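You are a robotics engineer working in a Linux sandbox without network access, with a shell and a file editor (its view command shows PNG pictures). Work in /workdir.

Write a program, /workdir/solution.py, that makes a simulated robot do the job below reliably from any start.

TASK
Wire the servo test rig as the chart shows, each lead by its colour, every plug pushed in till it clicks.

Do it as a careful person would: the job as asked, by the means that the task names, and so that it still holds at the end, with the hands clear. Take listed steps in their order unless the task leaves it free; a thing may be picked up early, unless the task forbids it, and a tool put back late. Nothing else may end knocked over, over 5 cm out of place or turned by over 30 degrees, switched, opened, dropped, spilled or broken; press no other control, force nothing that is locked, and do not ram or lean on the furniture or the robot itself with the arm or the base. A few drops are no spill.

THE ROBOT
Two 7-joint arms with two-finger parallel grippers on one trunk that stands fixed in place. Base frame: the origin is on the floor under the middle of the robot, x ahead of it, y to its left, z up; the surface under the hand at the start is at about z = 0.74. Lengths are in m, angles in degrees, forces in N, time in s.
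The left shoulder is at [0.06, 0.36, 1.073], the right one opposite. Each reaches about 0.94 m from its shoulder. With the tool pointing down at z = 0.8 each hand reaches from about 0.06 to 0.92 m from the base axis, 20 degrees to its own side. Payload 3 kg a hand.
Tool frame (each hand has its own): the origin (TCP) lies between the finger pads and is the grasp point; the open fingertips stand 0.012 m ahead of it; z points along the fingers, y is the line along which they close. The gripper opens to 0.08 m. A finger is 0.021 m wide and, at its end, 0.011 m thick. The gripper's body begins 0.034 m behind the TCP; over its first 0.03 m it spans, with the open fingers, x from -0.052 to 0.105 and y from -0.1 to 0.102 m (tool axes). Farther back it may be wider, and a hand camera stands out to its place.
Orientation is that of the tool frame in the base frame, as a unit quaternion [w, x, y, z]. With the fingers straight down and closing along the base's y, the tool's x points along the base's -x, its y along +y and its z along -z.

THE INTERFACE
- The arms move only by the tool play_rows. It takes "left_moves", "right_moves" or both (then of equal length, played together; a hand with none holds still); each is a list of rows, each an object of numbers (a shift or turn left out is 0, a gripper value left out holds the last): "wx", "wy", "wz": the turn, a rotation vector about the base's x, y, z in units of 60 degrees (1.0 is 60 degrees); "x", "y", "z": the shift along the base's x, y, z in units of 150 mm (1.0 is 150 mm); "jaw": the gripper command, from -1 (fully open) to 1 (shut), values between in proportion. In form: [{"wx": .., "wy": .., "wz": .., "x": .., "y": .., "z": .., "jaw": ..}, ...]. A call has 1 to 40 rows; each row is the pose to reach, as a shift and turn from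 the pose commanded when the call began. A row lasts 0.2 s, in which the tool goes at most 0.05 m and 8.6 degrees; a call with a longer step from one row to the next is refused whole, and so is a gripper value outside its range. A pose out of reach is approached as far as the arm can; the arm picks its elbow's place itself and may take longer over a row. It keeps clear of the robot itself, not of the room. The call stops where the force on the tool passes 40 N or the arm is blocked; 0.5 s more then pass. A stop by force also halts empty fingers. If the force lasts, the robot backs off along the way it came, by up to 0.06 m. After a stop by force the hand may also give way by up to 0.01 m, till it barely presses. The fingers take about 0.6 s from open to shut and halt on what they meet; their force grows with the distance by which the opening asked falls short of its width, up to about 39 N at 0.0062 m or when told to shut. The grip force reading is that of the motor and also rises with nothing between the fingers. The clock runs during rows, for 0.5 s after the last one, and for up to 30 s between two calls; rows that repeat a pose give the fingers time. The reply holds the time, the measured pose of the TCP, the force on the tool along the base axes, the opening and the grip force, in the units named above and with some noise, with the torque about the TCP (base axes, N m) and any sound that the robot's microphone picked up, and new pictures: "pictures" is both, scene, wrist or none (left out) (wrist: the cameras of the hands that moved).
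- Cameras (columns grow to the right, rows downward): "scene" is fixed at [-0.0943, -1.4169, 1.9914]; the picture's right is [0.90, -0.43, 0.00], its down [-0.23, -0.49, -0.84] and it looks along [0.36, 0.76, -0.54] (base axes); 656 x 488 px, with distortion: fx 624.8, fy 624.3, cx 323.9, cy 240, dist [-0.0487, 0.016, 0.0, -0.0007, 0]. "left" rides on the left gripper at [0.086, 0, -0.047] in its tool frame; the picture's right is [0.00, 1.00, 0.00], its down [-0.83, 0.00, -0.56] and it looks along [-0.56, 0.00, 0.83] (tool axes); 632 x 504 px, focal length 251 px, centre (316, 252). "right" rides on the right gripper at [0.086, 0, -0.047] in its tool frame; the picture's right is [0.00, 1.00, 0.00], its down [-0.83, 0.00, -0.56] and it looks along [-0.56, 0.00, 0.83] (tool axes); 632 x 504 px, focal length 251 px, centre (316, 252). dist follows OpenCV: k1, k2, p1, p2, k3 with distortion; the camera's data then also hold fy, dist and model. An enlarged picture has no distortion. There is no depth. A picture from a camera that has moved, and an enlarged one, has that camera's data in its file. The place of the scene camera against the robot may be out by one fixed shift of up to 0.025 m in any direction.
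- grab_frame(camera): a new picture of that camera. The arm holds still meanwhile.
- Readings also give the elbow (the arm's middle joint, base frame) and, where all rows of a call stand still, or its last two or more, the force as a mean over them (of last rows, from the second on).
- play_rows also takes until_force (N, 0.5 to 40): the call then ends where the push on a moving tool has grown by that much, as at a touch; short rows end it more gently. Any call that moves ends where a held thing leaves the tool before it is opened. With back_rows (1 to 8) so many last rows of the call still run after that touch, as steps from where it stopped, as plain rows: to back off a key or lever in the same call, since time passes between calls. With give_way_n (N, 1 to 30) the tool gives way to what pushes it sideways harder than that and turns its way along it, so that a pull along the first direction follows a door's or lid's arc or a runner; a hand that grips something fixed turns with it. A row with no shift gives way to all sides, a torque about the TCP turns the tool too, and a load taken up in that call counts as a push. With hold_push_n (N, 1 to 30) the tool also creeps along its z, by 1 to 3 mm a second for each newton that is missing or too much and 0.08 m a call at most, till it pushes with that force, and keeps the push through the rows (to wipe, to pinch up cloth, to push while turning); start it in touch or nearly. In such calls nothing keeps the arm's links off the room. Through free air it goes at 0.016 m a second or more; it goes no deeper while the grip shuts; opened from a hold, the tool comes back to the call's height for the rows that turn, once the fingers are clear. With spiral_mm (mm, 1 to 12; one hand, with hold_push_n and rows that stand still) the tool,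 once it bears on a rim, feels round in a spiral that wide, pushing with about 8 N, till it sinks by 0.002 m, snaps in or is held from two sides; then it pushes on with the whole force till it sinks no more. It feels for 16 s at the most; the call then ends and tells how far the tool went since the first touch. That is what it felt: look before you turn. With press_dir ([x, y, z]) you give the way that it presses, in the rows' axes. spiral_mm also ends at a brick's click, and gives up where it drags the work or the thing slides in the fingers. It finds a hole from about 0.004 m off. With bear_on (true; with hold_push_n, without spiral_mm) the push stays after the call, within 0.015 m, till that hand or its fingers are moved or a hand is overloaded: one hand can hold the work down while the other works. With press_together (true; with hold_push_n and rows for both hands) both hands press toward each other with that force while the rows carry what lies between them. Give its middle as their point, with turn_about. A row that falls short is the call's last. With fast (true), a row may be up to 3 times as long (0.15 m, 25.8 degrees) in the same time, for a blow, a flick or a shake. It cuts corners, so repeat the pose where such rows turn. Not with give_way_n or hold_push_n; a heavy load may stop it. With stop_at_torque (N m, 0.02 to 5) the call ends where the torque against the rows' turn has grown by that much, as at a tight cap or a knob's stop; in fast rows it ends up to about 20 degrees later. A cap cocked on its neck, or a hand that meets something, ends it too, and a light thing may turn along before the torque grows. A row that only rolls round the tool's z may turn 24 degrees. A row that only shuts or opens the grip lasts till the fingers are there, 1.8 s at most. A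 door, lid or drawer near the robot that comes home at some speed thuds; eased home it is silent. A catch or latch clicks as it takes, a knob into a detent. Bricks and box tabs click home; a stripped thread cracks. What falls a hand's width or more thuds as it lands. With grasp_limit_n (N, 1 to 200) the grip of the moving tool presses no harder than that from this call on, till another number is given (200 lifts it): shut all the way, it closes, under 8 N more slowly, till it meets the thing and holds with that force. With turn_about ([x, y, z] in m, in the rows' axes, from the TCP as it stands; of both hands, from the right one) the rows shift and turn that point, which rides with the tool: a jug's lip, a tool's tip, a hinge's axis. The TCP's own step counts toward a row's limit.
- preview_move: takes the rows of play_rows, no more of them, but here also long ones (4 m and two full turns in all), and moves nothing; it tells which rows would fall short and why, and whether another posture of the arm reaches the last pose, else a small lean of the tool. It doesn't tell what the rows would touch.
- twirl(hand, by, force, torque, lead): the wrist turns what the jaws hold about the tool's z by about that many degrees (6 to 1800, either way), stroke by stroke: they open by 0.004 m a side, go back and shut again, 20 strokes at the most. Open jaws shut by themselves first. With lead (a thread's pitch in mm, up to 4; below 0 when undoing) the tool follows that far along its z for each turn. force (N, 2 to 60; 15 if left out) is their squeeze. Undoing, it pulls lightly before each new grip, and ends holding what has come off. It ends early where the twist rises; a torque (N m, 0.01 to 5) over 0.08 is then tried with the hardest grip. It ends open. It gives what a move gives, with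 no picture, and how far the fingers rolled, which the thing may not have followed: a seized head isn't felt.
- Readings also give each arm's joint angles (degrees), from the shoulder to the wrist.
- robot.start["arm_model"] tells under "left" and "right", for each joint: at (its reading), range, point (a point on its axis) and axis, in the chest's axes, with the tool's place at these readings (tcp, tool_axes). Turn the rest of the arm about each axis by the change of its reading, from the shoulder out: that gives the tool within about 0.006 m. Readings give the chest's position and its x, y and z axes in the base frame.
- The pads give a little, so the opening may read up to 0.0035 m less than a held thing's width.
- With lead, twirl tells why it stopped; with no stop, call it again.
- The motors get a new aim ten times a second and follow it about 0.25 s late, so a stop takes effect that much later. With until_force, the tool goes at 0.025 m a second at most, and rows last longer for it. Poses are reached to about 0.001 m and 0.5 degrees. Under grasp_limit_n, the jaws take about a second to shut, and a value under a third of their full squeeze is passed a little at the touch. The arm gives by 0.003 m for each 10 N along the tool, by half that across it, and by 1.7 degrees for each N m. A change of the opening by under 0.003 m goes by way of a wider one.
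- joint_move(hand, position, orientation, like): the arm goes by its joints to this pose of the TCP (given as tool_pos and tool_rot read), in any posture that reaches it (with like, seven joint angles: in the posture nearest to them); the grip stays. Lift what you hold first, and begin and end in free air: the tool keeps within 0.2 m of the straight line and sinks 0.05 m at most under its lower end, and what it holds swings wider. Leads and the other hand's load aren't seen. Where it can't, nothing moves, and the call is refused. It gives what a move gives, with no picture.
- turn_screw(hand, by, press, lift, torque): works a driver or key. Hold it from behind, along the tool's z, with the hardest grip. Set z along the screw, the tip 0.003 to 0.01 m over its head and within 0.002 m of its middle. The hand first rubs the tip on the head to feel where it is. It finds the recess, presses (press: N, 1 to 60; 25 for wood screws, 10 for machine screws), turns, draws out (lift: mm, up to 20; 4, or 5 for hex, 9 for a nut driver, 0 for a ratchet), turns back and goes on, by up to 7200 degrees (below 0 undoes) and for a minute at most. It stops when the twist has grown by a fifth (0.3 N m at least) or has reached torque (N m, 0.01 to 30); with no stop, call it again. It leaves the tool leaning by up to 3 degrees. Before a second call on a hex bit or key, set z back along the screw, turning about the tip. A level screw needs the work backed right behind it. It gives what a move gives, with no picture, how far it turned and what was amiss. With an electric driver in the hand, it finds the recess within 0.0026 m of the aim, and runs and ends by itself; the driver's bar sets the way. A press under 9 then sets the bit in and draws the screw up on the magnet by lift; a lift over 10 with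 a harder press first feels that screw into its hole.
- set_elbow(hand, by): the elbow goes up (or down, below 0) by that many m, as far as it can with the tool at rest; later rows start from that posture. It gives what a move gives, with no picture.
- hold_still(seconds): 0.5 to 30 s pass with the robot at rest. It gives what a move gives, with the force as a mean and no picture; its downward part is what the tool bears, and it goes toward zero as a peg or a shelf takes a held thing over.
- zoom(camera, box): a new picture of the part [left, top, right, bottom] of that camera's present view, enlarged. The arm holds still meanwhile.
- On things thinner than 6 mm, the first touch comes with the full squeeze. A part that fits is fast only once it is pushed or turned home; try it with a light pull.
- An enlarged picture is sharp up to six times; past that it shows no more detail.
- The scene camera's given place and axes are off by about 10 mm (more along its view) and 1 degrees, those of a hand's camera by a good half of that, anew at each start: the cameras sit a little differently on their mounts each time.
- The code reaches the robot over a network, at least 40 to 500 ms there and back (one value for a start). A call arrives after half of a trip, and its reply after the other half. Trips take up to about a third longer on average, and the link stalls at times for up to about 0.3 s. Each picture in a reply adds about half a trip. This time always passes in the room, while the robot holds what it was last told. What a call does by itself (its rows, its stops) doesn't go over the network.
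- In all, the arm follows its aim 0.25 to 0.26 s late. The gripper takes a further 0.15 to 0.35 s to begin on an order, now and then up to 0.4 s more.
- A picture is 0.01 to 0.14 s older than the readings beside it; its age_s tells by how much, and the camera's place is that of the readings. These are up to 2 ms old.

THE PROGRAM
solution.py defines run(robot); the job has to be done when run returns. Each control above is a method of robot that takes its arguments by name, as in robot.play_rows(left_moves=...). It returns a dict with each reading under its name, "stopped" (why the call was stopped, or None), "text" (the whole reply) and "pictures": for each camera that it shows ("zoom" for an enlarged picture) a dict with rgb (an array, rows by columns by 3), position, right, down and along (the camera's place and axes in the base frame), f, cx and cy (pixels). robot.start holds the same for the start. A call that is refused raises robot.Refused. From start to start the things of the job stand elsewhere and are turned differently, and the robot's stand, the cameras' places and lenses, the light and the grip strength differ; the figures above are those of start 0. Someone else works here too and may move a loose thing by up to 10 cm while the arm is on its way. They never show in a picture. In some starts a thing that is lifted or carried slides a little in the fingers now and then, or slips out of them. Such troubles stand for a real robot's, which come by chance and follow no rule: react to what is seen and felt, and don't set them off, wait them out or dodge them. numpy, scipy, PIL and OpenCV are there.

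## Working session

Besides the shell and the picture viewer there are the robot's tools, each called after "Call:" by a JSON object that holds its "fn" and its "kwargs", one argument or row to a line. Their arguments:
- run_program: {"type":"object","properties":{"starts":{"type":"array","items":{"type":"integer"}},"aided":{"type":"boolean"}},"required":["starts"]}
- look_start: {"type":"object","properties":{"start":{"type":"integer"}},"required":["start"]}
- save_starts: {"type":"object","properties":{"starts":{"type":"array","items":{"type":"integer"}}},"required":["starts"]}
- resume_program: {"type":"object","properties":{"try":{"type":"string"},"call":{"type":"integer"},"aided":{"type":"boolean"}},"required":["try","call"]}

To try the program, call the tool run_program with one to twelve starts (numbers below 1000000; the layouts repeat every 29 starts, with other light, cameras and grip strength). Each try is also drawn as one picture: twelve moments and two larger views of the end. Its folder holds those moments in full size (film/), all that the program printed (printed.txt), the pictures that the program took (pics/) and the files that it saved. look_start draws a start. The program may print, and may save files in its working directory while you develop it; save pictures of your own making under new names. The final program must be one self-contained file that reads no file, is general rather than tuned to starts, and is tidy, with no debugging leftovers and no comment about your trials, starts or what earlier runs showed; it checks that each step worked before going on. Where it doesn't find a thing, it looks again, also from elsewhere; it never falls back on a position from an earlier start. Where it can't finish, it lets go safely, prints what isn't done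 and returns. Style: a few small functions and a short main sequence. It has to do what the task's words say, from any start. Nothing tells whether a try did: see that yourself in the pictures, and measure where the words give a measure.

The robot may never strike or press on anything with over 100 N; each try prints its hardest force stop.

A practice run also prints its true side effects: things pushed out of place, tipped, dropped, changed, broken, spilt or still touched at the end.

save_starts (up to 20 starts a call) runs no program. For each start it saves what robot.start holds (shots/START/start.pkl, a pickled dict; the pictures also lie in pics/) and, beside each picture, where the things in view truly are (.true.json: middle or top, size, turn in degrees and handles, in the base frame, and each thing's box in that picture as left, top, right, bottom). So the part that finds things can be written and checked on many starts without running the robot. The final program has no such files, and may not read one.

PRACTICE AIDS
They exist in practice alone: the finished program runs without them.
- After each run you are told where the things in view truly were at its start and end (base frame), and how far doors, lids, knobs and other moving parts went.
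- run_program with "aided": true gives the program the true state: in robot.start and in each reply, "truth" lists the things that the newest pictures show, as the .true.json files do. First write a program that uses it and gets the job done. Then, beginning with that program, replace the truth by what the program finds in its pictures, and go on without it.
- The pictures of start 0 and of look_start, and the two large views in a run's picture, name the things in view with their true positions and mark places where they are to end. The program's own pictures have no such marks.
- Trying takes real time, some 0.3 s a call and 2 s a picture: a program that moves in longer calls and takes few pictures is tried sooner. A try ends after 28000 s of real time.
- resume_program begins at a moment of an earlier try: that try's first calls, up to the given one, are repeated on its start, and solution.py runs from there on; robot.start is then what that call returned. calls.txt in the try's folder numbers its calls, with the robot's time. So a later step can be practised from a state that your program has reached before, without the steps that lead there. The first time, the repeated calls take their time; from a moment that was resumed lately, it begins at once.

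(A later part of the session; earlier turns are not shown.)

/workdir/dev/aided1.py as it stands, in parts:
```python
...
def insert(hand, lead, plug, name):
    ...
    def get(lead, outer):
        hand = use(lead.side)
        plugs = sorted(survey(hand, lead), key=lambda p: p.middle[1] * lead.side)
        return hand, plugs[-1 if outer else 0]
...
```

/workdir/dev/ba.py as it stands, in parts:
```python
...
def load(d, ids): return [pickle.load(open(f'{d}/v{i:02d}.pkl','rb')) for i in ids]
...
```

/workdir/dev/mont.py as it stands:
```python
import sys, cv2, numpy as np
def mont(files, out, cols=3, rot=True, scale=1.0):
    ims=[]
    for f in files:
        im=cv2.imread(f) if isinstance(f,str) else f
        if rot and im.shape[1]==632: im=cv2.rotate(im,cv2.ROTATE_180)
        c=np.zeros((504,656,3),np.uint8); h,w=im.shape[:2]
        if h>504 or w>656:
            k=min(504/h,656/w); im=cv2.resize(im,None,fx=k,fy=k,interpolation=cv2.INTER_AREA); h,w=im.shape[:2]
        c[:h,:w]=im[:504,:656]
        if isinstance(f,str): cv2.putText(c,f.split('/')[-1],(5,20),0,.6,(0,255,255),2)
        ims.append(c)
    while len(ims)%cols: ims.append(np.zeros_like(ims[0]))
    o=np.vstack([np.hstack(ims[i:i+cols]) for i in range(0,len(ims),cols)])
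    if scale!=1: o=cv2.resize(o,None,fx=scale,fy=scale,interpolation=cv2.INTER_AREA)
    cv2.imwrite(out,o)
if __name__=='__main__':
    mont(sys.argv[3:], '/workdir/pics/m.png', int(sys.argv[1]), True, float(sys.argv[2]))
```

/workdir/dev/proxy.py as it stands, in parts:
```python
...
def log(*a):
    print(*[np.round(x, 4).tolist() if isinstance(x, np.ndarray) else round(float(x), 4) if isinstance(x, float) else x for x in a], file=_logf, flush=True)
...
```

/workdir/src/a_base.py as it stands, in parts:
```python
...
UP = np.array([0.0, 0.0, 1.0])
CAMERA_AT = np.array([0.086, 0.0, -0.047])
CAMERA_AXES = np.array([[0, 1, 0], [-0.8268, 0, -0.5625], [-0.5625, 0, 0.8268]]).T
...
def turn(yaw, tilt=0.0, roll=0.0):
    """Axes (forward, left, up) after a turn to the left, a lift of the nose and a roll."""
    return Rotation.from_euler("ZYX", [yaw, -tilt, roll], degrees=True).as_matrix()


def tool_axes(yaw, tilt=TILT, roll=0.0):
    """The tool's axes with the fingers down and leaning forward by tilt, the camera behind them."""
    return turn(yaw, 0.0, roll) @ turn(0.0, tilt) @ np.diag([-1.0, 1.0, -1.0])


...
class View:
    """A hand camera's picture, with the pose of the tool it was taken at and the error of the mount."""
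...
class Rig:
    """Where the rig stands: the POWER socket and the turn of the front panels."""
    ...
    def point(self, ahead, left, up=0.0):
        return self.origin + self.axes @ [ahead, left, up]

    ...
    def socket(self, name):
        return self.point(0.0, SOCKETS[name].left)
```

View /workdir/pics/m.png

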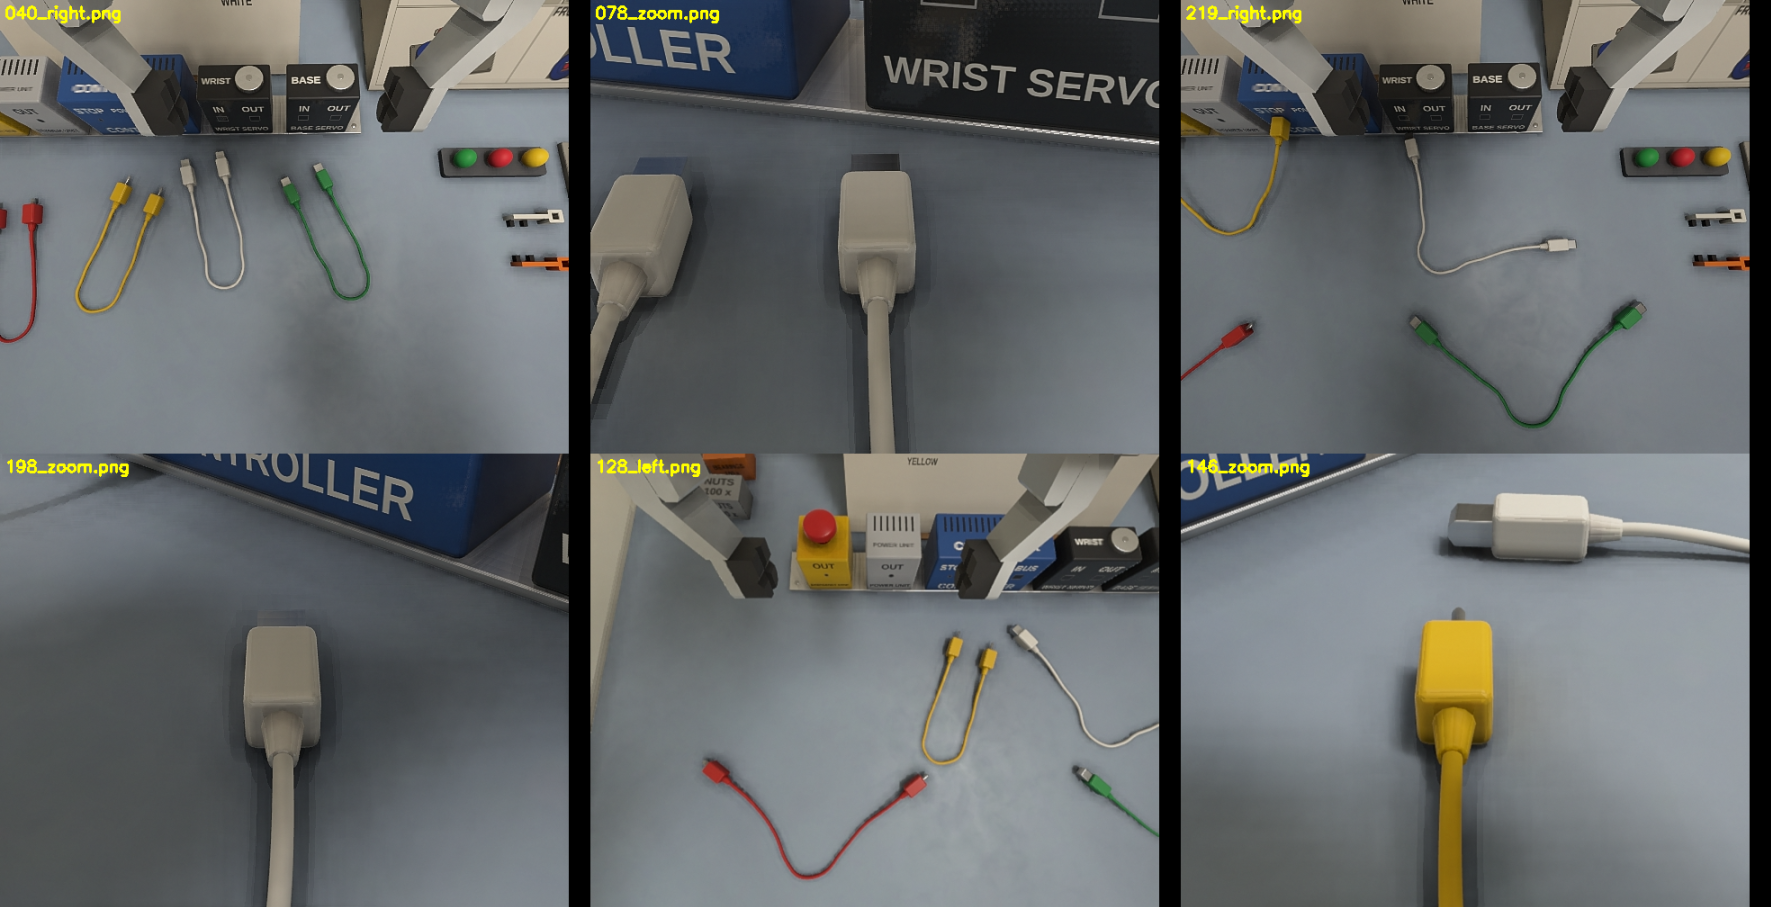

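```bash
cd /workdir && ls shots/5 shots/5/pics && python3 - <<'E'
import json,glob,cv2,numpy as np,sys
sys.path.insert(0,'dev')
t=json.load(open('shots/5/pics/000_right.true.json')); print(type(t), (t if isinstance(t,list) else t.get('things',t))[0])
from mont import mont
mont([f'shots/{i}/pics/000_right.png' for i in (5,9,12,13,15,16,17,25,26,7,20,30)],'pics/m.png',4,True,0.75)
E
```

```text
shots/5:
pics
start.pkl

shots/5/pics:
000_left.json
000_left.png
000_left.true.json
000_right.json
000_right.png
000_right.true.json
000_scene.json
000_scene.png
000_scene.true.json
<class 'dict'> {'name': 'yellow stop lead', 'centre': [0.562, 0.123, 0.743], 'corners': [[0.504, 0.121, 0.742], [0.627, 0.074, 0.747], [0.643, 0.123, 0.747], [0.517, 0.162, 0.742]], 'top_z': 0.748, 'box': [516, 12, 632, 151]}
```

View /workdir/pics/m.png

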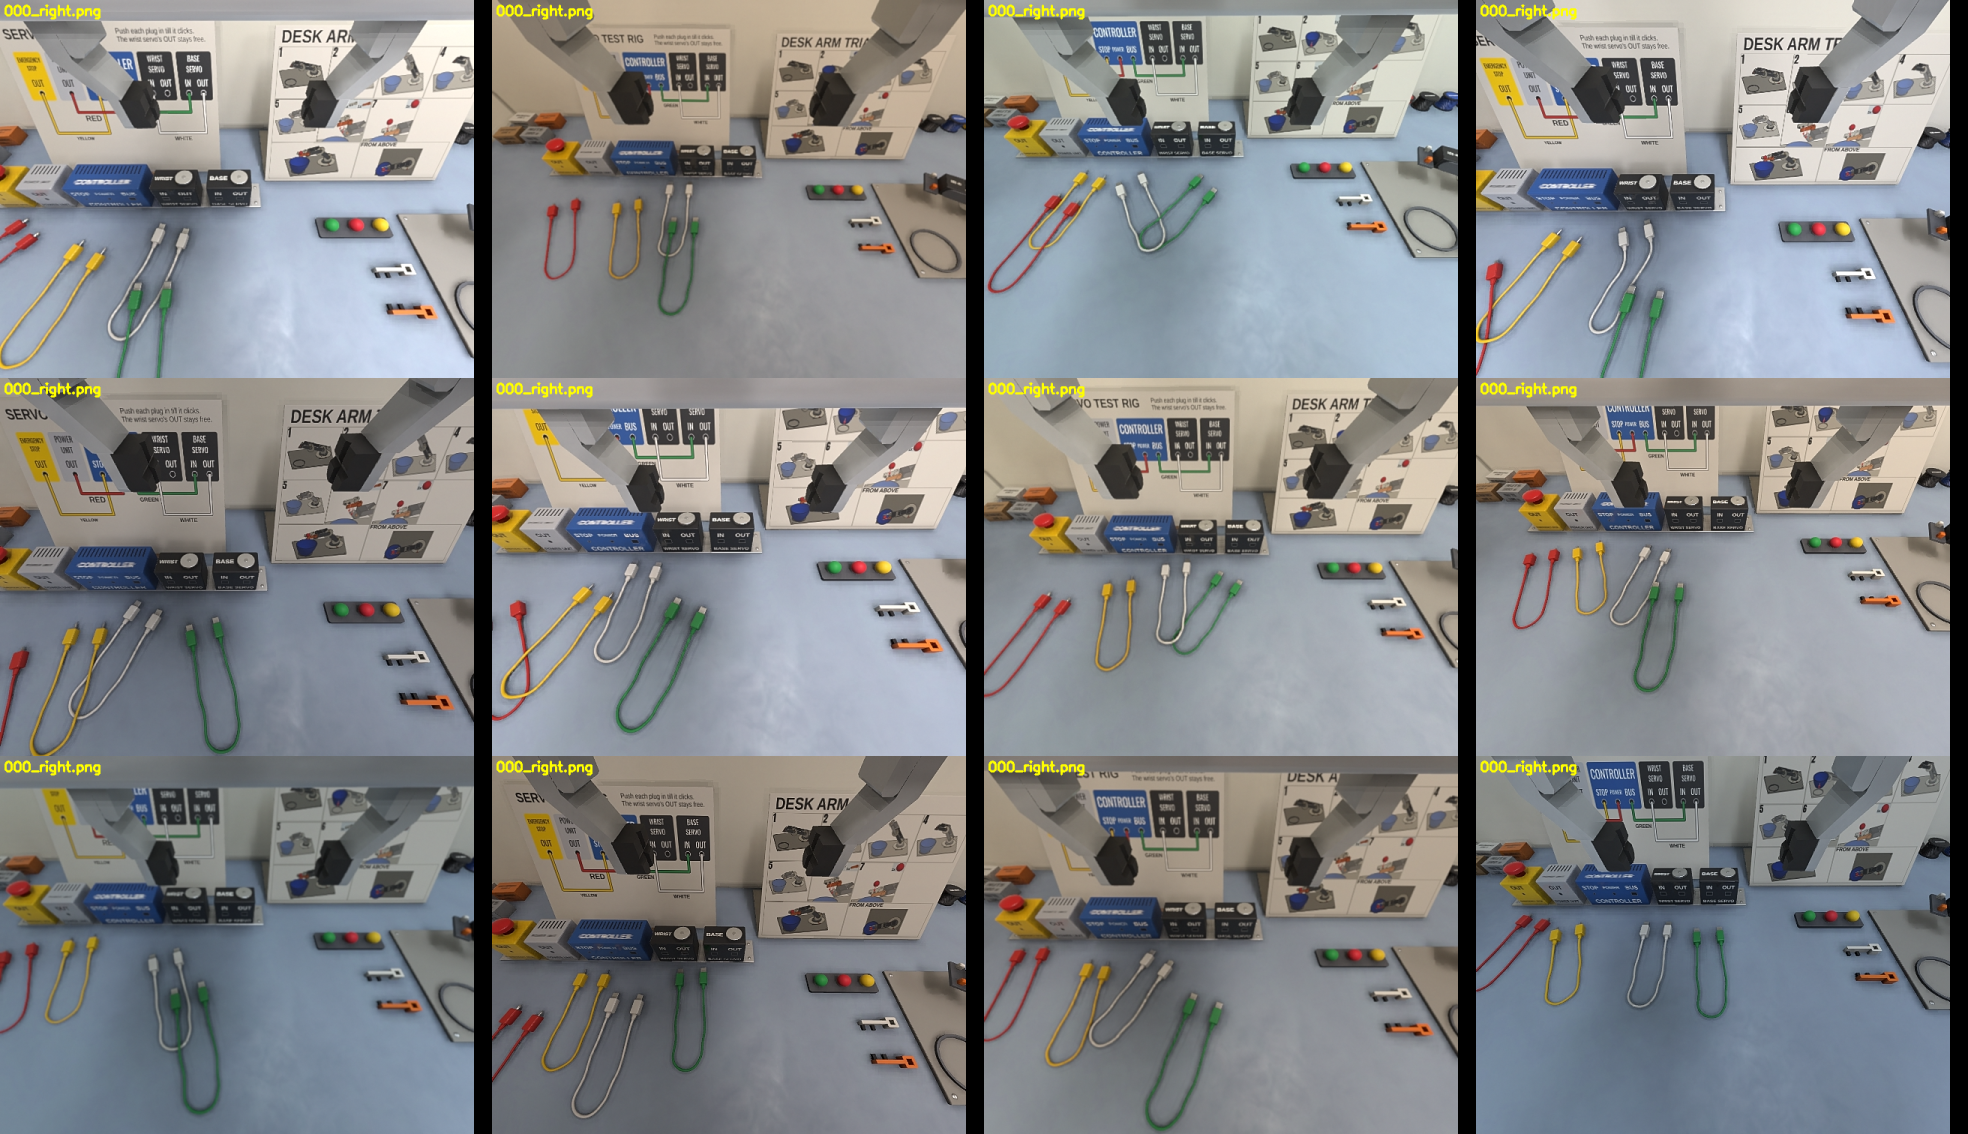

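```bash
cd /workdir && cp src/c_hand.py dev/c_hand_old.py && cat > src/c_hand.py <<'E'
class Hand:
    """One arm with its camera. Poses are the TCP's place and the yaw, tilt and roll of tool_axes."""

    def __init__(self, robot, side):
        self.robot, self.side, self.sign = robot, side, 1 if side == "left" else -1
        self.mount, self.rig = np.zeros(6), None
        self.read(robot.start)

    def read(self, reply):
        w, x, y, z = reply[self.side + "_tool_rot"]
        self.tcp, self.axes = np.array(reply[self.side + "_tool_pos"]), Rotation.from_quat([x, y, z, w]).as_matrix()
        yaw, roll, pitch = Rotation.from_matrix(self.axes * [-1, 1, -1]).as_euler("ZXY", degrees=True)
        self.angles, self.joints = np.array([yaw, -pitch, roll]), reply[self.side + "_joint angles"]
        self.force, self.width = np.array(reply[self.side + "_force"]), reply[self.side + "_grip_width"]
        self.clicked = any(line.startswith("heard") and ("snap" in line or "click" in line)
                           for line in reply["text"].splitlines())
        return not reply["stopped"] and "out of reach" not in reply["text"]

    def play(self, shifts, spins=None, opening=None, **options):
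        """Play rows given in m and degrees; False if they were cut short."""
        spins = np.zeros_like(shifts) if spins is None else spins
        jaw = {} if opening is None else {"jaw": float(1 - opening / 0.04)}
        rows = [dict(zip(("x", "y", "z", "wx", "wy", "wz"), row.tolist()), **jaw)
                for row in np.c_[np.divide(shifts, 0.15), np.divide(spins, 60)]]
        return self.read(self.robot.play_rows(**{self.side + "_moves": rows}, **options))

    def shift(self, by, step=0.02, **options):
        count = int(np.clip(np.ceil(np.linalg.norm(by) / step), 1, 40))
        return self.play(np.linspace(0, 1, count + 1)[1:, None] * by, **options)

    def grip(self, opening):
        self.play(np.zeros((1, 3)), opening=opening)

    def move(self, to, yaw=None, tilt=None, roll=0.0, step=0.04, **options):
        """Go straight to a pose; a yaw or tilt left out stays."""
        way = np.array(to) - self.tcp
        change = np.array([0.0 if new is None else new - old for old, new in zip(self.angles, (yaw, tilt, roll))])
        count = np.clip(np.ceil(max(np.linalg.norm(way) / step, np.linalg.norm(change) / 7)), 1, 39)
        parts = np.r_[np.linspace(0, 1, int(count) + 1)[1:], 1]
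        spins = [Rotation.from_matrix(tool_axes(*self.angles + part * change) @ self.axes.T).as_rotvec(degrees=True)
                 for part in parts]
        return self.play(parts[:, None] * way, spins, **options)

    def settle(self, to, yaw, tilt):
        """Move, then work off what the arm falls short by."""
        for _ in range(4):
            if not self.move(to, yaw, tilt, step=0.01):
                return False
            if np.linalg.norm(to - self.tcp) < 0.0006:
                break
        return True

    def look(self, at=None, radius=None):
        """A picture; with `at`, an enlarged one of what lies within radius of that point."""
        if at is None:
            return View(self.robot.grab_frame(camera=self.side)["pictures"][self.side], self.tcp, self.mount)
        lens = self.robot.start["pictures"][self.side]
        local = (self.axes.T @ (at - self.tcp) - CAMERA_AT - self.mount[:3]) @ CAMERA_AXES
        size = np.array(lens["rgb"].shape[1::-1])
        half = size / 2 * np.clip(lens["f"] * radius / local[2] / (size[1] / 2), 1 / 6, 0.95)
        middle = np.clip(lens["f"] * local[:2] / local[2] + [lens["cx"], lens["cy"]], half, size - half)
        box = np.r_[middle - half, middle + half].round().astype(int).tolist()
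        return View(self.robot.zoom(camera=self.side, box=box)["pictures"]["zoom"], self.tcp, self.mount)

    def face(self, point, distance, yaw, tilt, roll=0.0, **options):
        """Put the camera at this distance from a point, looking at it."""
        axes = tool_axes(yaw, tilt, roll)
        return self.move(point - axes @ (distance * CAMERA_AXES[:, 2] + CAMERA_AT), yaw, tilt, roll, **options)

    def rise(self, height):
        if self.tcp[2] < height:
            self.shift((height - self.tcp[2]) * UP)

    def raise_elbow(self):
        """Undo the sideways drift of the elbow, which would run the joints into their ends. Only in free air."""
        if abs(self.joints[2]) > 20:
            heading = np.degrees(np.arctan2(self.tcp[1] - 0.36 * self.sign, self.tcp[0] - 0.06))
            x, y, z, w = Rotation.from_matrix(self.axes).as_quat().tolist()
            like = [float(-self.sign * heading * -1 if self.sign > 0 else heading), 30, 0, 90, 0, 85, float(heading - self.angles[0])]
            self.read(self.robot.joint_move(hand=self.side, position=self.tcp.tolist(), orientation=[w, x, y, z], like=like))

    def go_home(self):
        self.rise(0.9)
        self.move([0.55, 0.45 * self.sign, 1.05], 0.0, 0.0)
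E
awk '$3=="l"' runs/008_start3/moves.txt | sed -e 's/ F \[[^]]*\]//' | cut -c1-130 | awk 'NR<=3 || (NR>8 && NR<32)'; grep -h "as much as was asked" runs/00[3567]*/log.txt | head -2 | cut -c1-600
```

```text
2 3.7 l [0.6455, 0.0976, 0.9751] w 0.08 j [15, 22, 10, 104, -5, 55, 27] 
4 5.3 l [0.7349, 0.1441, 0.9162] w 0.08 j [12, 38, 8, 87, -6, 56, 21] 
6 7.2 l [0.73, 0.1689, 0.8831] w 0.08 j [1, 34, 15, 105, -9, 27, -10] 
17 18.7 l [0.4492, 0.4181, 1.0481] w 0.08 j [3, -26, -11, 148, -6, 57, -4] 
103 122.7 l [0.6294, 0.2244, 0.9884] w 0.08 j [12, 26, -1, 92, 5, 86, 10] 
105 124.8 l [0.6089, 0.2362, 0.8258] w 0.0337 j [5, 24, 8, 134, 4, 8, -19] 
107 125.9 l [0.6262, 0.2283, 0.7861] w 0.0337 j [6, 32, 6, 128, 4, 6, -18] 
108 127.6 l [0.6269, 0.229, 0.7567] w 0.0337 j [6, 37, 6, 127, 4, 3, -18] 
109 128.8 l [0.6269, 0.229, 0.7567] w 0.0151 j [6, 37, 6, 127, 4, 3, -18] 
110 130.0 l [0.6274, 0.2274, 0.7801] w 0.0151 j [6, 33, 6, 128, 4, 5, -18] 
111 132.3 l [0.4757, 0.2113, 0.7796] w 0.0151 j [4, 23, 14, 154, 1, -10, -22] 
112 133.8 l [0.4756, 0.1649, 0.7791] w 0.0151 j [-5, 25, 23, 150, -11, -4, -33] 
113 135.7 l [0.4759, 0.1653, 0.7568] w 0.0151 j [-1, 29, 19, 148, -11, -7, -34] stopped in row 1 (left hand): the force on the too
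114 136.8 l [0.4759, 0.1653, 0.7568] w 0.0339 j [-1, 29, 19, 148, -11, -7, -34] 
115 137.8 l [0.4756, 0.1662, 0.8065] w 0.0339 j [-12, 21, 30, 151, -11, 0, -33] 
116 138.8 l [0.4752, 0.166, 0.8608] w 0.0339 j [-34, 12, 55, 153, -2, 8, -38] 
117 141.6 l [0.6275, 0.2243, 0.9888] w 0.08 j [-15, 29, 32, 92, -8, 86, 20] 
119 143.8 l [0.6254, 0.2787, 0.8249] w 0.0342 j [-18, 28, 21, 130, -34, 11, 17] 
121 144.9 l [0.6447, 0.2725, 0.786] w 0.0342 j [-12, 35, 16, 124, -36, 9, 20] 
122 146.7 l [0.6449, 0.2719, 0.7559] w 0.0342 j [-9, 39, 12, 122, -38, 6, 22] 
123 147.9 l [0.6449, 0.2719, 0.7559] w 0.0149 j [-9, 39, 12, 122, -38, 6, 22] 
124 149.1 l [0.6452, 0.2739, 0.7807] w 0.0149 j [-12, 36, 15, 124, -36, 8, 20] 
125 151.2 l [0.4948, 0.3114, 0.7812] w 0.0149 j [28, 23, -26, 152, -34, -10, 51] 
126 153.6 l [0.4948, 0.4238, 0.781] w 0.0148 j [31, 24, -34, 150, -10, 6, 84] 
127 155.1 l [0.4943, 0.4243, 0.756] w 0.0148 j [28, 29, -31, 148, -8, 2, 84] 
128 156.3 l [0.4939, 0.425, 0.7557] w 0.0342 j [28, 29, -31, 148, -8, 2, 84] 
15 0 [0.7265, 0.26, 0.7564] reach 0.0385 [-0.7, -0.9, 0.7] [0.01, -0.06, -0.01] stopped in row 13 (left hand): the force on the tool changed by as much as was asked; the commanded pose now lies on the row's line, as far along as the tool got
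15 15 [0.7157, 0.2603, 0.7565] reach 0.0493 [0.0, 0.3, -0.8] [0.04, 0.01, -0.02] stopped in row 21 (left hand): the force on the tool changed by as much as was asked; the commanded pose now lies on the row's line, as far along as the tool got
```

```bash
cd /workdir && python3 - <<'E'
import re
s=open('src/c_hand.py').read()
a=s.index('            heading = np.degrees'); b=s.index('    def go_home')
s=s[:a]+'''            x, y, z, w = Rotation.from_matrix(self.axes).as_quat().tolist()
            self.read(self.robot.joint_move(hand=self.side, position=self.tcp.tolist(), orientation=[w, x, y, z],
                                            like=[15, 28, 0, 90, 0, 86, 15]))

'''+s[b:]
open('src/c_hand.py','w').write(s)
E
cat > dev/truth.py <<'E'
TIPS = dict(white=.014, green=.014, yellow=.015, red=.011)
TPlug = namedtuple("TPlug", "middle yaw pitch")
def twrap(a): return (a + 180) % 360 - 180
def true_plugs(colour, truth=None):
    out = []
    for t in (truth or ROBOT.truth or []):
        if t['name'].startswith(colour) and t['name'].endswith('plug') and 'yaw' in t:
            yaw, pitch = twrap(t['yaw'] + 90), t.get('tilt', 90) - 90
            out.append(TPlug(np.array(t['centre']) + turn(yaw, pitch)[:, 0] * (0.005 - TIPS[colour] / 2), yaw, pitch))
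    return out
E
cat > dev/e6.py <<'E'
def run(robot):
    rig = Rig([0.765, 0.165, 0.782, 0.0]); X = rig.axes[:, 0]
    for side, colour, name in (("right", "white", "wrist servo IN"), ("left", "yellow", "controller STOP"), ("left", "red", "power unit OUT")):
        hand = Hand(robot, side); hand.read(ROBOT.last)
        other = Hand(robot, "left" if side == "right" else "right"); other.read(ROBOT.last); other.go_home()
        hand.face(rig.point(-0.14, 0.16 if side == "left" else -0.2, -0.04), 0.33, 0.0, -25.0, opening=0.08); hand.raise_elbow(); hand.look()
        p = min(true_plugs(colour), key=lambda p: abs(p.middle[1] - rig.socket(name)[1]))
        tcp = p.middle - .0045 * turn(p.yaw)[:, 0] + .008 * UP
        hand.move(tcp + .05 * UP, p.yaw, 15, opening=.034); hand.move(tcp, until_force=6); hand.grip(0); hand.shift(.05 * UP)
        tip = TIPS[colour]
        for dy, dz, mode in ((0, 0, 's'), (.002, 0, 's'), (0, .002, 's'), (0, -.0025, 's'), (-.003, .002, 's'), (0.001, 0.001, 'p'), (-.002, 0, 'p'), (0, -.002, 'p'), (0, .002, 'p')):
            hand.move(rig.socket(name) + [-0.047, 0, 0.008], 0, 15); hand.look(hand.tcp, .02)
            h = min(true_plugs(colour), key=lambda p: np.linalg.norm(p.middle - hand.tcp)); off = h.middle - hand.tcp
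            log(colour, 'held', off, h.yaw, h.pitch, hand.width)
            off[1] = 0
            seat = rig.socket(name) - 0.0135 * X - off
            hand.settle(seat - (tip + .003) * X + [0, dy, dz], 0, 15 - h.pitch)
            log('  at', hand.tcp - seat, mode)
            t = ROBOT.last['clock']
            if mode == 's':
                hand.play(np.zeros((10, 3)), hold_push_n=16, spiral_mm=5, press_dir=[1, 0, 0])
            else:
                hand.shift((tip + .006) * X, step=.002, until_force=12)
            log('  end', hand.tcp - seat, hand.force, hand.clicked, round(ROBOT.last['clock'] - t, 1), [l for l in ROBOT.last['text'].split('\n') if not l.startswith(('left_', 'right_', 'chest', 'clock', 'truth'))])
            for k in range(3):
                ok = hand.shift(-.002 * X, step=.001)
                log('     pull', hand.tcp - seat, hand.force, hand.clicked)
            hand.shift(-.016 * X, step=.002)
        hand.move(tcp + .05 * UP - [.03, 0, 0], p.yaw); hand.move(tcp - [.03, 0, 0], until_force=5); hand.grip(.034); hand.rise(.87)
E
cat src/a_base.py src/b_rig.py src/c_hand.py dev/truth.py dev/e6.py dev/proxy.py > solution.py
```

```text
(no output)
```

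Call:
{"fn": "run_program", "kwargs": {
  "starts": [0],
  "aided": true
}}

```text
start 0: the program ran to its end; ended at 488 s after 292 calls; force stops 0; side effects: none; picture: runs/009_start0/film.png
truly, at the start (base frame, m): yellow stop lead middle [0.569, 0.209, 0.743]; yellow stop plug middle [0.674, 0.199, 0.747], turned -110.0 degrees; yellow stop plug middle [0.656, 0.15, 0.747], turned -110.0 degrees; red power lead middle [0.54, 0.337, 0.743]; red power plug middle [0.636, 0.375, 0.747], turned -83.0 degrees; red power plug middle [0.642, 0.323, 0.747], turned -83.0 degrees; green bus lead middle [0.587, -0.111, 0.743]; green bus plug middle [0.669, -0.046, 0.747], turned -66.0 degrees; green bus plug middle [0.69, -0.094, 0.747], turned -66.0 degrees; white bus lead middle [0.605, 0.056, 0.743]; white bus plug middle [0.698, 0.104, 0.747], turned -77.0 degrees; white bus plug middle [0.71, 0.054, 0.747], turned -77.0 degrees; green trial ball middle [0.715, -0.295, 0.758], turned 90.0 degrees; red trial ball middle [0.715, -0.345, 0.758], turned 90.0 degrees; orange jaw middle [0.566, -0.386, 0.748], turned 120.0 degrees; white jaw middle [0.628, -0.387, 0.748], turned 120.0 degrees
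truly, at the end (base frame, m): yellow stop lead middle [0.555, 0.179, 0.743]; yellow stop plug middle [0.649, 0.199, 0.747], turned -101.0 degrees; yellow stop plug middle [0.66, 0.135, 0.747], turned -103.0 degrees; red power lead middle [0.529, 0.368, 0.743]; red power plug middle [0.64, 0.396, 0.747], turned -86.0 degrees; red power plug middle [0.615, 0.322, 0.747], turned -94.0 degrees; green bus lead middle [0.587, -0.111, 0.743]; green bus plug middle [0.669, -0.046, 0.747], turned -66.0 degrees; green bus plug middle [0.69, -0.094, 0.747], turned -66.0 degrees; white bus lead middle [0.59, 0.073, 0.743]; white bus plug middle [0.699, 0.106, 0.747], turned -81.0 degrees; white bus plug middle [0.681, 0.055, 0.747], turned -78.0 degrees; orange jaw middle [0.566, -0.386, 0.748], turned 120.0 degrees; white jaw middle [0.628, -0.387, 0.748], turned 120.0 degrees; yellow trial ball middle [0.715, -0.395, 0.758], turned 90.0 degrees; red trial ball middle [0.715, -0.345, 0.758], turned 90.0 degrees
```

```bash
cd /workdir && grep -v "pull" runs/009_start0/log.txt | cut -c1-330 | sed -e 's/right hand//; s/left hand//' | head -60; grep pull runs/009_start0/log.txt | awk 'NR<=6 || (NR>27 && NR<=33) || (NR>54 && NR<=60)'
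```

```text
white held [0.0038, 0.0, -0.0073] 0.0 0 0.0146
  at [-0.0174, -0.0002, 0.0002] s
   !! 11 stopped in row 10 (): it sank and bears again, or is held from two sides; the commanded pose is now the measured one
  end [-0.0008, 0.0001, -0.0004] [-1.5, 0.8, -1.1] True 4.4 ["right joints allow a turn about the tool's z of: [90.0, -260.0]", 'the right tool went since the first touch: [0.0061, 0.0003, 0.0001]', 'heard: snap', 'stopped in row 10 (): it sank and bears again, or is held from two sides; the commanded pose is now the m
white held [0.0036, 0.0004, -0.0066] 0.0 -1 0.0146
  at [-0.0167, 0.0016, -0.0001] s
   !! 20 stopped in row 10 (): it sank and bears again, or is held from two sides; the commanded pose is now the measured one
  end [-0.0008, -0.0002, 0.0005] [-1.4, 0.3, 0.0] True 7.1 ["right joints allow a turn about the tool's z of: [90.0, -260.0]", 'the right tool went since the first touch: [0.0129, -0.0027, 0.0011]', 'heard: snap', 'stopped in row 10 (): it sank and bears again, or is held from two sides; the commanded pose is now the m
white held [0.0033, 0.0002, -0.0076] 0.0 2 0.0146
  at [-0.0164, -0.0001, 0.0016] s
   !! 31 stopped in row 10 (): it sank and bears again, or is held from two sides; the commanded pose is now the measured one
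  end [-0.0011, 0.0001, 0.0011] [-1.3, -0.7, -0.6] True 4.7 ["right joints allow a turn about the tool's z of: [90.0, -260.0]", 'the right tool went since the first touch: [0.0059, 0.0, -0.0001]', 'heard: snap', 'stopped in row 10 (): it sank and bears again, or is held from two sides; the commanded pose is now the mea
white held [0.0038, -0.0002, -0.008] 0.0 0 0.0146
  at [-0.0166, 0.0003, -0.0024] s
   !! 40 stopped in row 10 (): it sank and bears again, or is held from two sides; the commanded pose is now the measured one
  end [-0.0006, -0.0002, -0.001] [-0.8, 0.2, -0.2] True 8.0 ["right joints allow a turn about the tool's z of: [100.0, -260.0]", 'the right tool went since the first touch: [0.0061, -0.0005, 0.0005]', 'heard: snap', 'stopped in row 10 (): it sank and bears again, or is held from two sides; the commanded pose is now the
white held [0.003, 0.0001, -0.0076] 0.0 2 0.0146
  at [-0.0171, -0.0025, 0.0017] s
   !! 51 stopped in row 10 (): it sank and bears again, or is held from two sides; the commanded pose is now the measured one
  end [-0.0012, 0.0002, 0.001] [-2.2, 0.1, -0.1] True 5.8 ["right joints allow a turn about the tool's z of: [90.0, -260.0]", 'the right tool went since the first touch: [0.0128, 0.0024, -0.0005]', 'heard: snap', 'stopped in row 10 (): it sank and bears again, or is held from two sides; the commanded pose is now the me
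white held [0.0042, 0.0003, -0.0074] 0.0 0 0.0146
  at [-0.0171, 0.0004, 0.0016] p
  end [-0.0032, 0.0003, 0.0002] [3.5, 1.4, -0.6] False 2.8 ["right joints allow a turn about the tool's z of: [100.0, -270.0]", "stopped in row 10 (): the force on the tool changed by as much as was asked; the commanded pose now lies on the row's line, as far along as the tool got"]
white held [0.003, -0.0003, -0.0071] 0.0 0 0.0146
  at [-0.017, -0.0018, -0.0001] p
  end [-0.0014, -0.0004, 0.0003] [-1.3, 0.5, -1.0] True 3.1 ["right joints allow a turn about the tool's z of: [100.0, -260.0]", 'heard: snap', "stopped in row 10 (): the force on the tool changed by as much as was asked; the commanded pose now lies on the row's line, as far along as the tool got"]
white held [0.0033, 0.0003, -0.0071] 1.0 0 0.0146
  at [-0.0166, -0.0004, -0.0021] p
  end [-0.005, 0.0005, -0.0006] [-0.7, -0.7, 1.8] False 2.6 ["right joints allow a turn about the tool's z of: [100.0, -270.0]", "stopped in row 9 (): the force on the tool changed by as much as was asked; the commanded pose now lies on the row's line, as far along as the tool got"]
white held [0.0036, -0.0003, -0.0074] 0.0 2 0.0146
  at [-0.0172, -0.0006, 0.0018] p
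  end [-0.0033, 0.0002, 0.0009] [3.5, 0.8, -2.1] False 2.8 ["right joints allow a turn about the tool's z of: [100.0, -260.0]", "stopped in row 10 (): the force on the tool changed by as much as was asked; the commanded pose now lies on the row's line, as far along as the tool got"]
yellow held [0.0045, -0.0001, -0.0062] 0.0 0 0.0151
  at [-0.0184, 0.0002, 0.0003] s
   !! 112 stopped in row 10 (): it sank and bears again, or is held from two sides; the commanded pose is now the measured one
  end [-0.0007, -0.0, 0.0008] [-0.4, -0.6, -0.9] True 5.4 ["left joints allow a turn about the tool's z of: [260.0, -140.0]", 'the left tool went since the first touch: [0.0057, 0.0001, 0.0002]', 'heard: snap', 'stopped in row 10 (): it sank and bears again, or is held from two sides; the commanded pose is now the measu
yellow held [0.0046, 0.0, -0.0065] 0.0 0 0.0151
  at [-0.0183, 0.0023, 0.0004] s
   !! 120 stopped in row 10 (): it sank and bears again, or is held from two sides; the commanded pose is now the measured one
  end [-0.0006, -0.0003, 0.0007] [-1.5, -0.1, -0.2] True 5.5 ["left joints allow a turn about the tool's z of: [260.0, -140.0]", 'the left tool went since the first touch: [0.0062, -0.0002, 0.0001]', 'heard: snap', 'stopped in row 10 (): it sank and bears again, or is held from two sides; the commanded pose is now the m
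yellow held [0.0042, -0.0004, -0.0066] 0.0 0 0.0151
  at [-0.0181, 0.0005, 0.0023] s
   !! 131 stopped in row 10 (): it sank and bears again, or is held from two sides; the commanded pose is now the measured one
  end [-0.001, -0.0002, 0.0008] [-1.8, -1.4, -2.0] True 5.7 ["left joints allow a turn about the tool's z of: [260.0, -140.0]", 'the left tool went since the first touch: [0.0061, 0.0001, 0.0004]', 'heard: snap', 'stopped in row 10 (): it sank and bears again, or is held from two sides; the commanded pose is now the mea
yellow held [0.0041, 0.0001, -0.0063] 0.0 0 0.0151
  at [-0.0179, -0.0001, -0.0023] s
   !! 142 stopped in row 10 (): it sank and bears again, or is held from two sides; the commanded pose is now the measured one
  end [-0.0013, -0.0003, 0.0008] [0.0, -0.2, -0.8] True 6.7 ["left joints allow a turn about the tool's z of: [260.0, -140.0]", 'the left tool went since the first touch: [0.0134, -0.0004, 0.0031]', 'heard: snap', 'stopped in row 10 (): it sank and bears again, or is held from two sides; the commanded pose is now the me
yellow held [0.0039, -0.0002, -0.0067] 0.0 0 0.0151
  at [-0.0182, -0.0025, 0.0019] s
   !! 153 stopped in row 10 (): it sank and bears again, or is held from two sides; the commanded pose is now the measured one
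  end [-0.0013, -0.0002, 0.0005] [-1.0, -0.2, -0.5] True 5.8 ["left joints allow a turn about the tool's z of: [260.0, -140.0]", 'the left tool went since the first touch: [0.0136, 0.0028, -0.0004]', 'heard: snap', 'stopped in row 10 (): it sank and bears again, or is held from two sides; the commanded pose is now the m
yellow held [0.0044, -0.0004, -0.0071] 0.0 0 0.0151
  at [-0.0177, 0.0013, 0.0006] p
  end [-0.0008, -0.0002, -0.0002] [0.0, 0.0, -0.8] True 3.3 ["left joints allow a turn about the tool's z of: [260.0, -140.0]", 'heard: snap', "stopped in row 11 (): the force on the tool changed by as much as was asked; the commanded pose now lies on the row's line, as far along as the tool got"]
yellow held [0.0035, -0.0001, -0.0067] 0.0 0 0.0151
  at [-0.0182, -0.0022, 0.0001] p
  end [-0.0037, -0.0005, 0.0001] [4.8, 2.3, -1.5] False 2.9 ["left joints allow a turn about the tool's z of: [260.0, -140.0]", "stopped in row 10 (): the force on the tool changed by as much as was asked; the commanded pose now lies on the row's line, as far along as the tool got"]
yellow held [0.0036, 0.0003, -0.0066] 0.0 0 0.0151
  at [-0.0172, 0.0001, -0.0019] p
     pull [-0.0008, 0.0001, -0.0004] [4.2, 2.3, -1.1] False
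     pull [-0.002, -0.0003, -0.0003] [7.6, 2.2, -1.9] False
     pull [-0.0036, -0.0003, -0.0004] [8.4, 3.3, -1.9] False
     pull [-0.0009, -0.0002, 0.0004] [5.1, 3.1, -1.2] False
     pull [-0.0017, -0.0003, 0.0004] [8.1, 2.1, -2.0] False
     pull [-0.0038, -0.0004, 0.0002] [9.0, 3.5, -0.8] False
     pull [-0.0008, -0.0, 0.0008] [5.4, -0.4, -1.7] False
     pull [-0.0018, -0.0002, 0.0007] [7.6, 0.5, -2.5] False
     pull [-0.0038, 0.0002, 0.0007] [8.0, -0.6, -2.3] False
     pull [-0.0006, -0.0003, 0.0007] [2.3, 0.0, -1.3] False
     pull [-0.0016, -0.0002, 0.0005] [7.4, 0.5, -2.2] False
     pull [-0.0036, -0.0, 0.0007] [8.1, -0.9, -2.8] False
     pull [-0.0006, -0.0, 0.0002] [3.5, 1.1, -1.3] False
     pull [-0.0017, -0.0002, 0.0] [6.9, -0.3, -2.4] False
     pull [-0.0036, -0.0003, 0.0] [8.3, -0.7, -3.7] False
     pull [-0.0015, -0.0002, 0.0] [4.4, 1.0, -1.4] False
     pull [-0.0021, -0.0, -0.0001] [7.5, -0.9, -2.6] False
     pull [-0.0036, -0.0001, -0.0001] [7.7, -0.8, -2.2] False
```

```bash
cd /workdir && grep -v "pull\|!!" runs/009_start0/log.txt | sed -e 's/\["[a-z]* joints allow[^"]*",//; s/stopped in row.*//' | tail -29 | cut -c1-170; grep -h "sank" runs/009_start0/moves.txt | head -1 | cut -c 150-900
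```

```text
  end [-0.0016, -0.0, 0.0004] [-0.4, -0.6, -3.3] True 3.3  'heard: snap', "
red held [0.0046, 0.0, -0.0074] 0.0 0 0.0152
  at [-0.0139, -0.0005, 0.0003] s
  end [-0.0006, -0.0, 0.0003] [-0.6, 0.5, 0.4] True 4.3  'the left tool went since the first touch: [0.0063, 0.0, 0.0003]', 'heard: snap', '
red held [0.0038, -0.0001, -0.0077] 0.0 0 0.0152
  at [-0.014, 0.0022, 0.0002] s
  end [-0.0015, -0.0001, 0.0] [-1.2, 0.5, 0.7] True 4.3  'the left tool went since the first touch: [0.0064, -0.0001, 0.0002]', 'heard: snap', '
red held [0.0048, 0.0, -0.007] 0.0 0 0.0152
  at [-0.0139, 0.0004, 0.0022] s
  end [-0.0006, 0.0003, 0.001] [-0.3, -0.3, -0.7] True 4.1  'the left tool went since the first touch: [0.0061, 0.0002, 0.0002]', 'heard: snap', '
red held [0.0045, 0.0005, -0.0073] 0.0 -1 0.0152
  at [-0.0145, -0.0, -0.0022] s
  end [-0.001, 0.0002, -0.0005] [0.5, 0.0, -1.4] True 4.8  'the left tool went since the first touch: [0.0083, 0.0004, 0.0016]', 'heard: snap', '
red held [0.0037, -0.0003, -0.0074] 0.0 0 0.0152
  at [-0.0143, -0.0031, 0.0013] s
  end [-0.0015, -0.0002, 0.0007] [-0.4, -0.5, -1.8] True 6.3  'the left tool went since the first touch: [0.0092, 0.0031, -0.0008]', 'heard: snap', '
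red held [0.0044, -0.0004, -0.0082] 1.0 3 0.0152
  at [-0.0144, 0.0008, 0.0012] p
  end [-0.0004, -0.0, 0.0005] [0.5, -0.4, -0.2] True 2.9  'heard: snap', "
red held [0.0045, 0.0, -0.0084] 0.0 3 0.0152
  at [-0.0141, -0.0028, 0.0004] p
  end [-0.0028, -0.0006, 0.0004] [4.8, 0.7, -1.9] False 2.6  "
red held [0.0037, 0.0002, -0.0083] 1.0 3 0.0152
  at [-0.0135, -0.0, -0.0019] p
  end [-0.0092, -0.0, -0.0004] [-3.2, 0.0, 3.0] False 2.0  "
red held [0.0044, -0.0004, -0.0089] 0.0 7 0.0148
  at [-0.0143, 0.0001, 0.0022] p
  end [0.0003, -0.0001, 0.0014] [-10.1, 2.0, 0.9] True 2.6  'heard: snap']
real time 761 calls 292 pictures 30
n, or is held from two sides; the commanded pose is now  the right tool went since the first touch: [0.0061, 0.0003, 0.0001] heard: snap
```

```bash
cd /workdir && python3 - <<'E'
import pickle,json,numpy as np,sys
sys.path.insert(0,'dev')
rows=[]
for i in range(29):
    d=pickle.load(open(f'shots/{i}/start.pkl','rb'))
    T=[]
    for c in ('scene','left','right'):
        t=json.load(open(f'shots/{i}/pics/000_{c}.true.json')); T+=t if isinstance(t,list) else t['things']
    b=[t['centre'][1] for t in T if t['name']=='green trial ball']
    rows.append((i, round(b[0]+.46,3) if b else None, d['left_tool_pos'][1], d['left_elbow'][1], d['right_tool_pos'][1]))
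for r in rows: print(r, end=' ')
from mont import mont
k=[r[0] for r in rows if r[1] is not None and r[1]<.03][:2]
mont([f'shots/{k[0]}/pics/000_scene.png',f'shots/{k[0]}/pics/000_left.png','shots/0/pics/000_left.png'],'pics/m.png',3,True,1)
E
```

```text
(0, 0.165, 0.394, 0.3618, -0.1265) (1, 0.115, 0.2868, 0.3617, -0.1254) (2, 0.165, 0.3335, 0.362, -0.1287) (3, 0.065, 0.2885, 0.3526, -0.1932) (4, 0.065, 0.2061, 0.3524, -0.2215) (5, 0.065, 0.2687, 0.3466, -0.1963) (6, 0.115, 0.3809, 0.3602, -0.1776) (7, 0.065, 0.3444, 0.3591, -0.1929) (8, 0.065, 0.2934, 0.3563, -0.1839) (9, None, 0.3093, 0.3614, -0.1122) (10, 0.065, 0.2616, 0.3453, -0.1276) (11, 0.065, 0.2585, 0.3538, -0.2073) (12, 0.065, 0.2314, 0.345, -0.194) (13, 0.015, 0.2149, 0.3327, -0.2716) (14, 0.065, 0.281, 0.3513, -0.1783) (15, 0.115, 0.3589, 0.3583, -0.1413) (16, 0.065, 0.2547, 0.348, -0.1832) (17, None, 0.2142, 0.3351, -0.1844) (18, 0.065, 0.2616, 0.349, -0.1637) (19, 0.165, 0.3697, 0.3653, -0.1275) (20, 0.065, 0.2809, 0.3532, -0.1473) (21, 0.115, 0.3231, 0.3551, -0.1783) (22, 0.065, 0.2776, 0.35, -0.1663) (23, 0.115, 0.3362, 0.3578, -0.1697) (24, 0.065, 0.3262, 0.354, -0.1535) (25, 0.065, 0.2314, 0.3446, -0.15) (26, 0.115, 0.271, 0.3523, -0.1463) (27, 0.065, 0.2279, 0.3539, -0.2365) (28, 0.115, 0.332, 0.3529, -0.2023) 
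```

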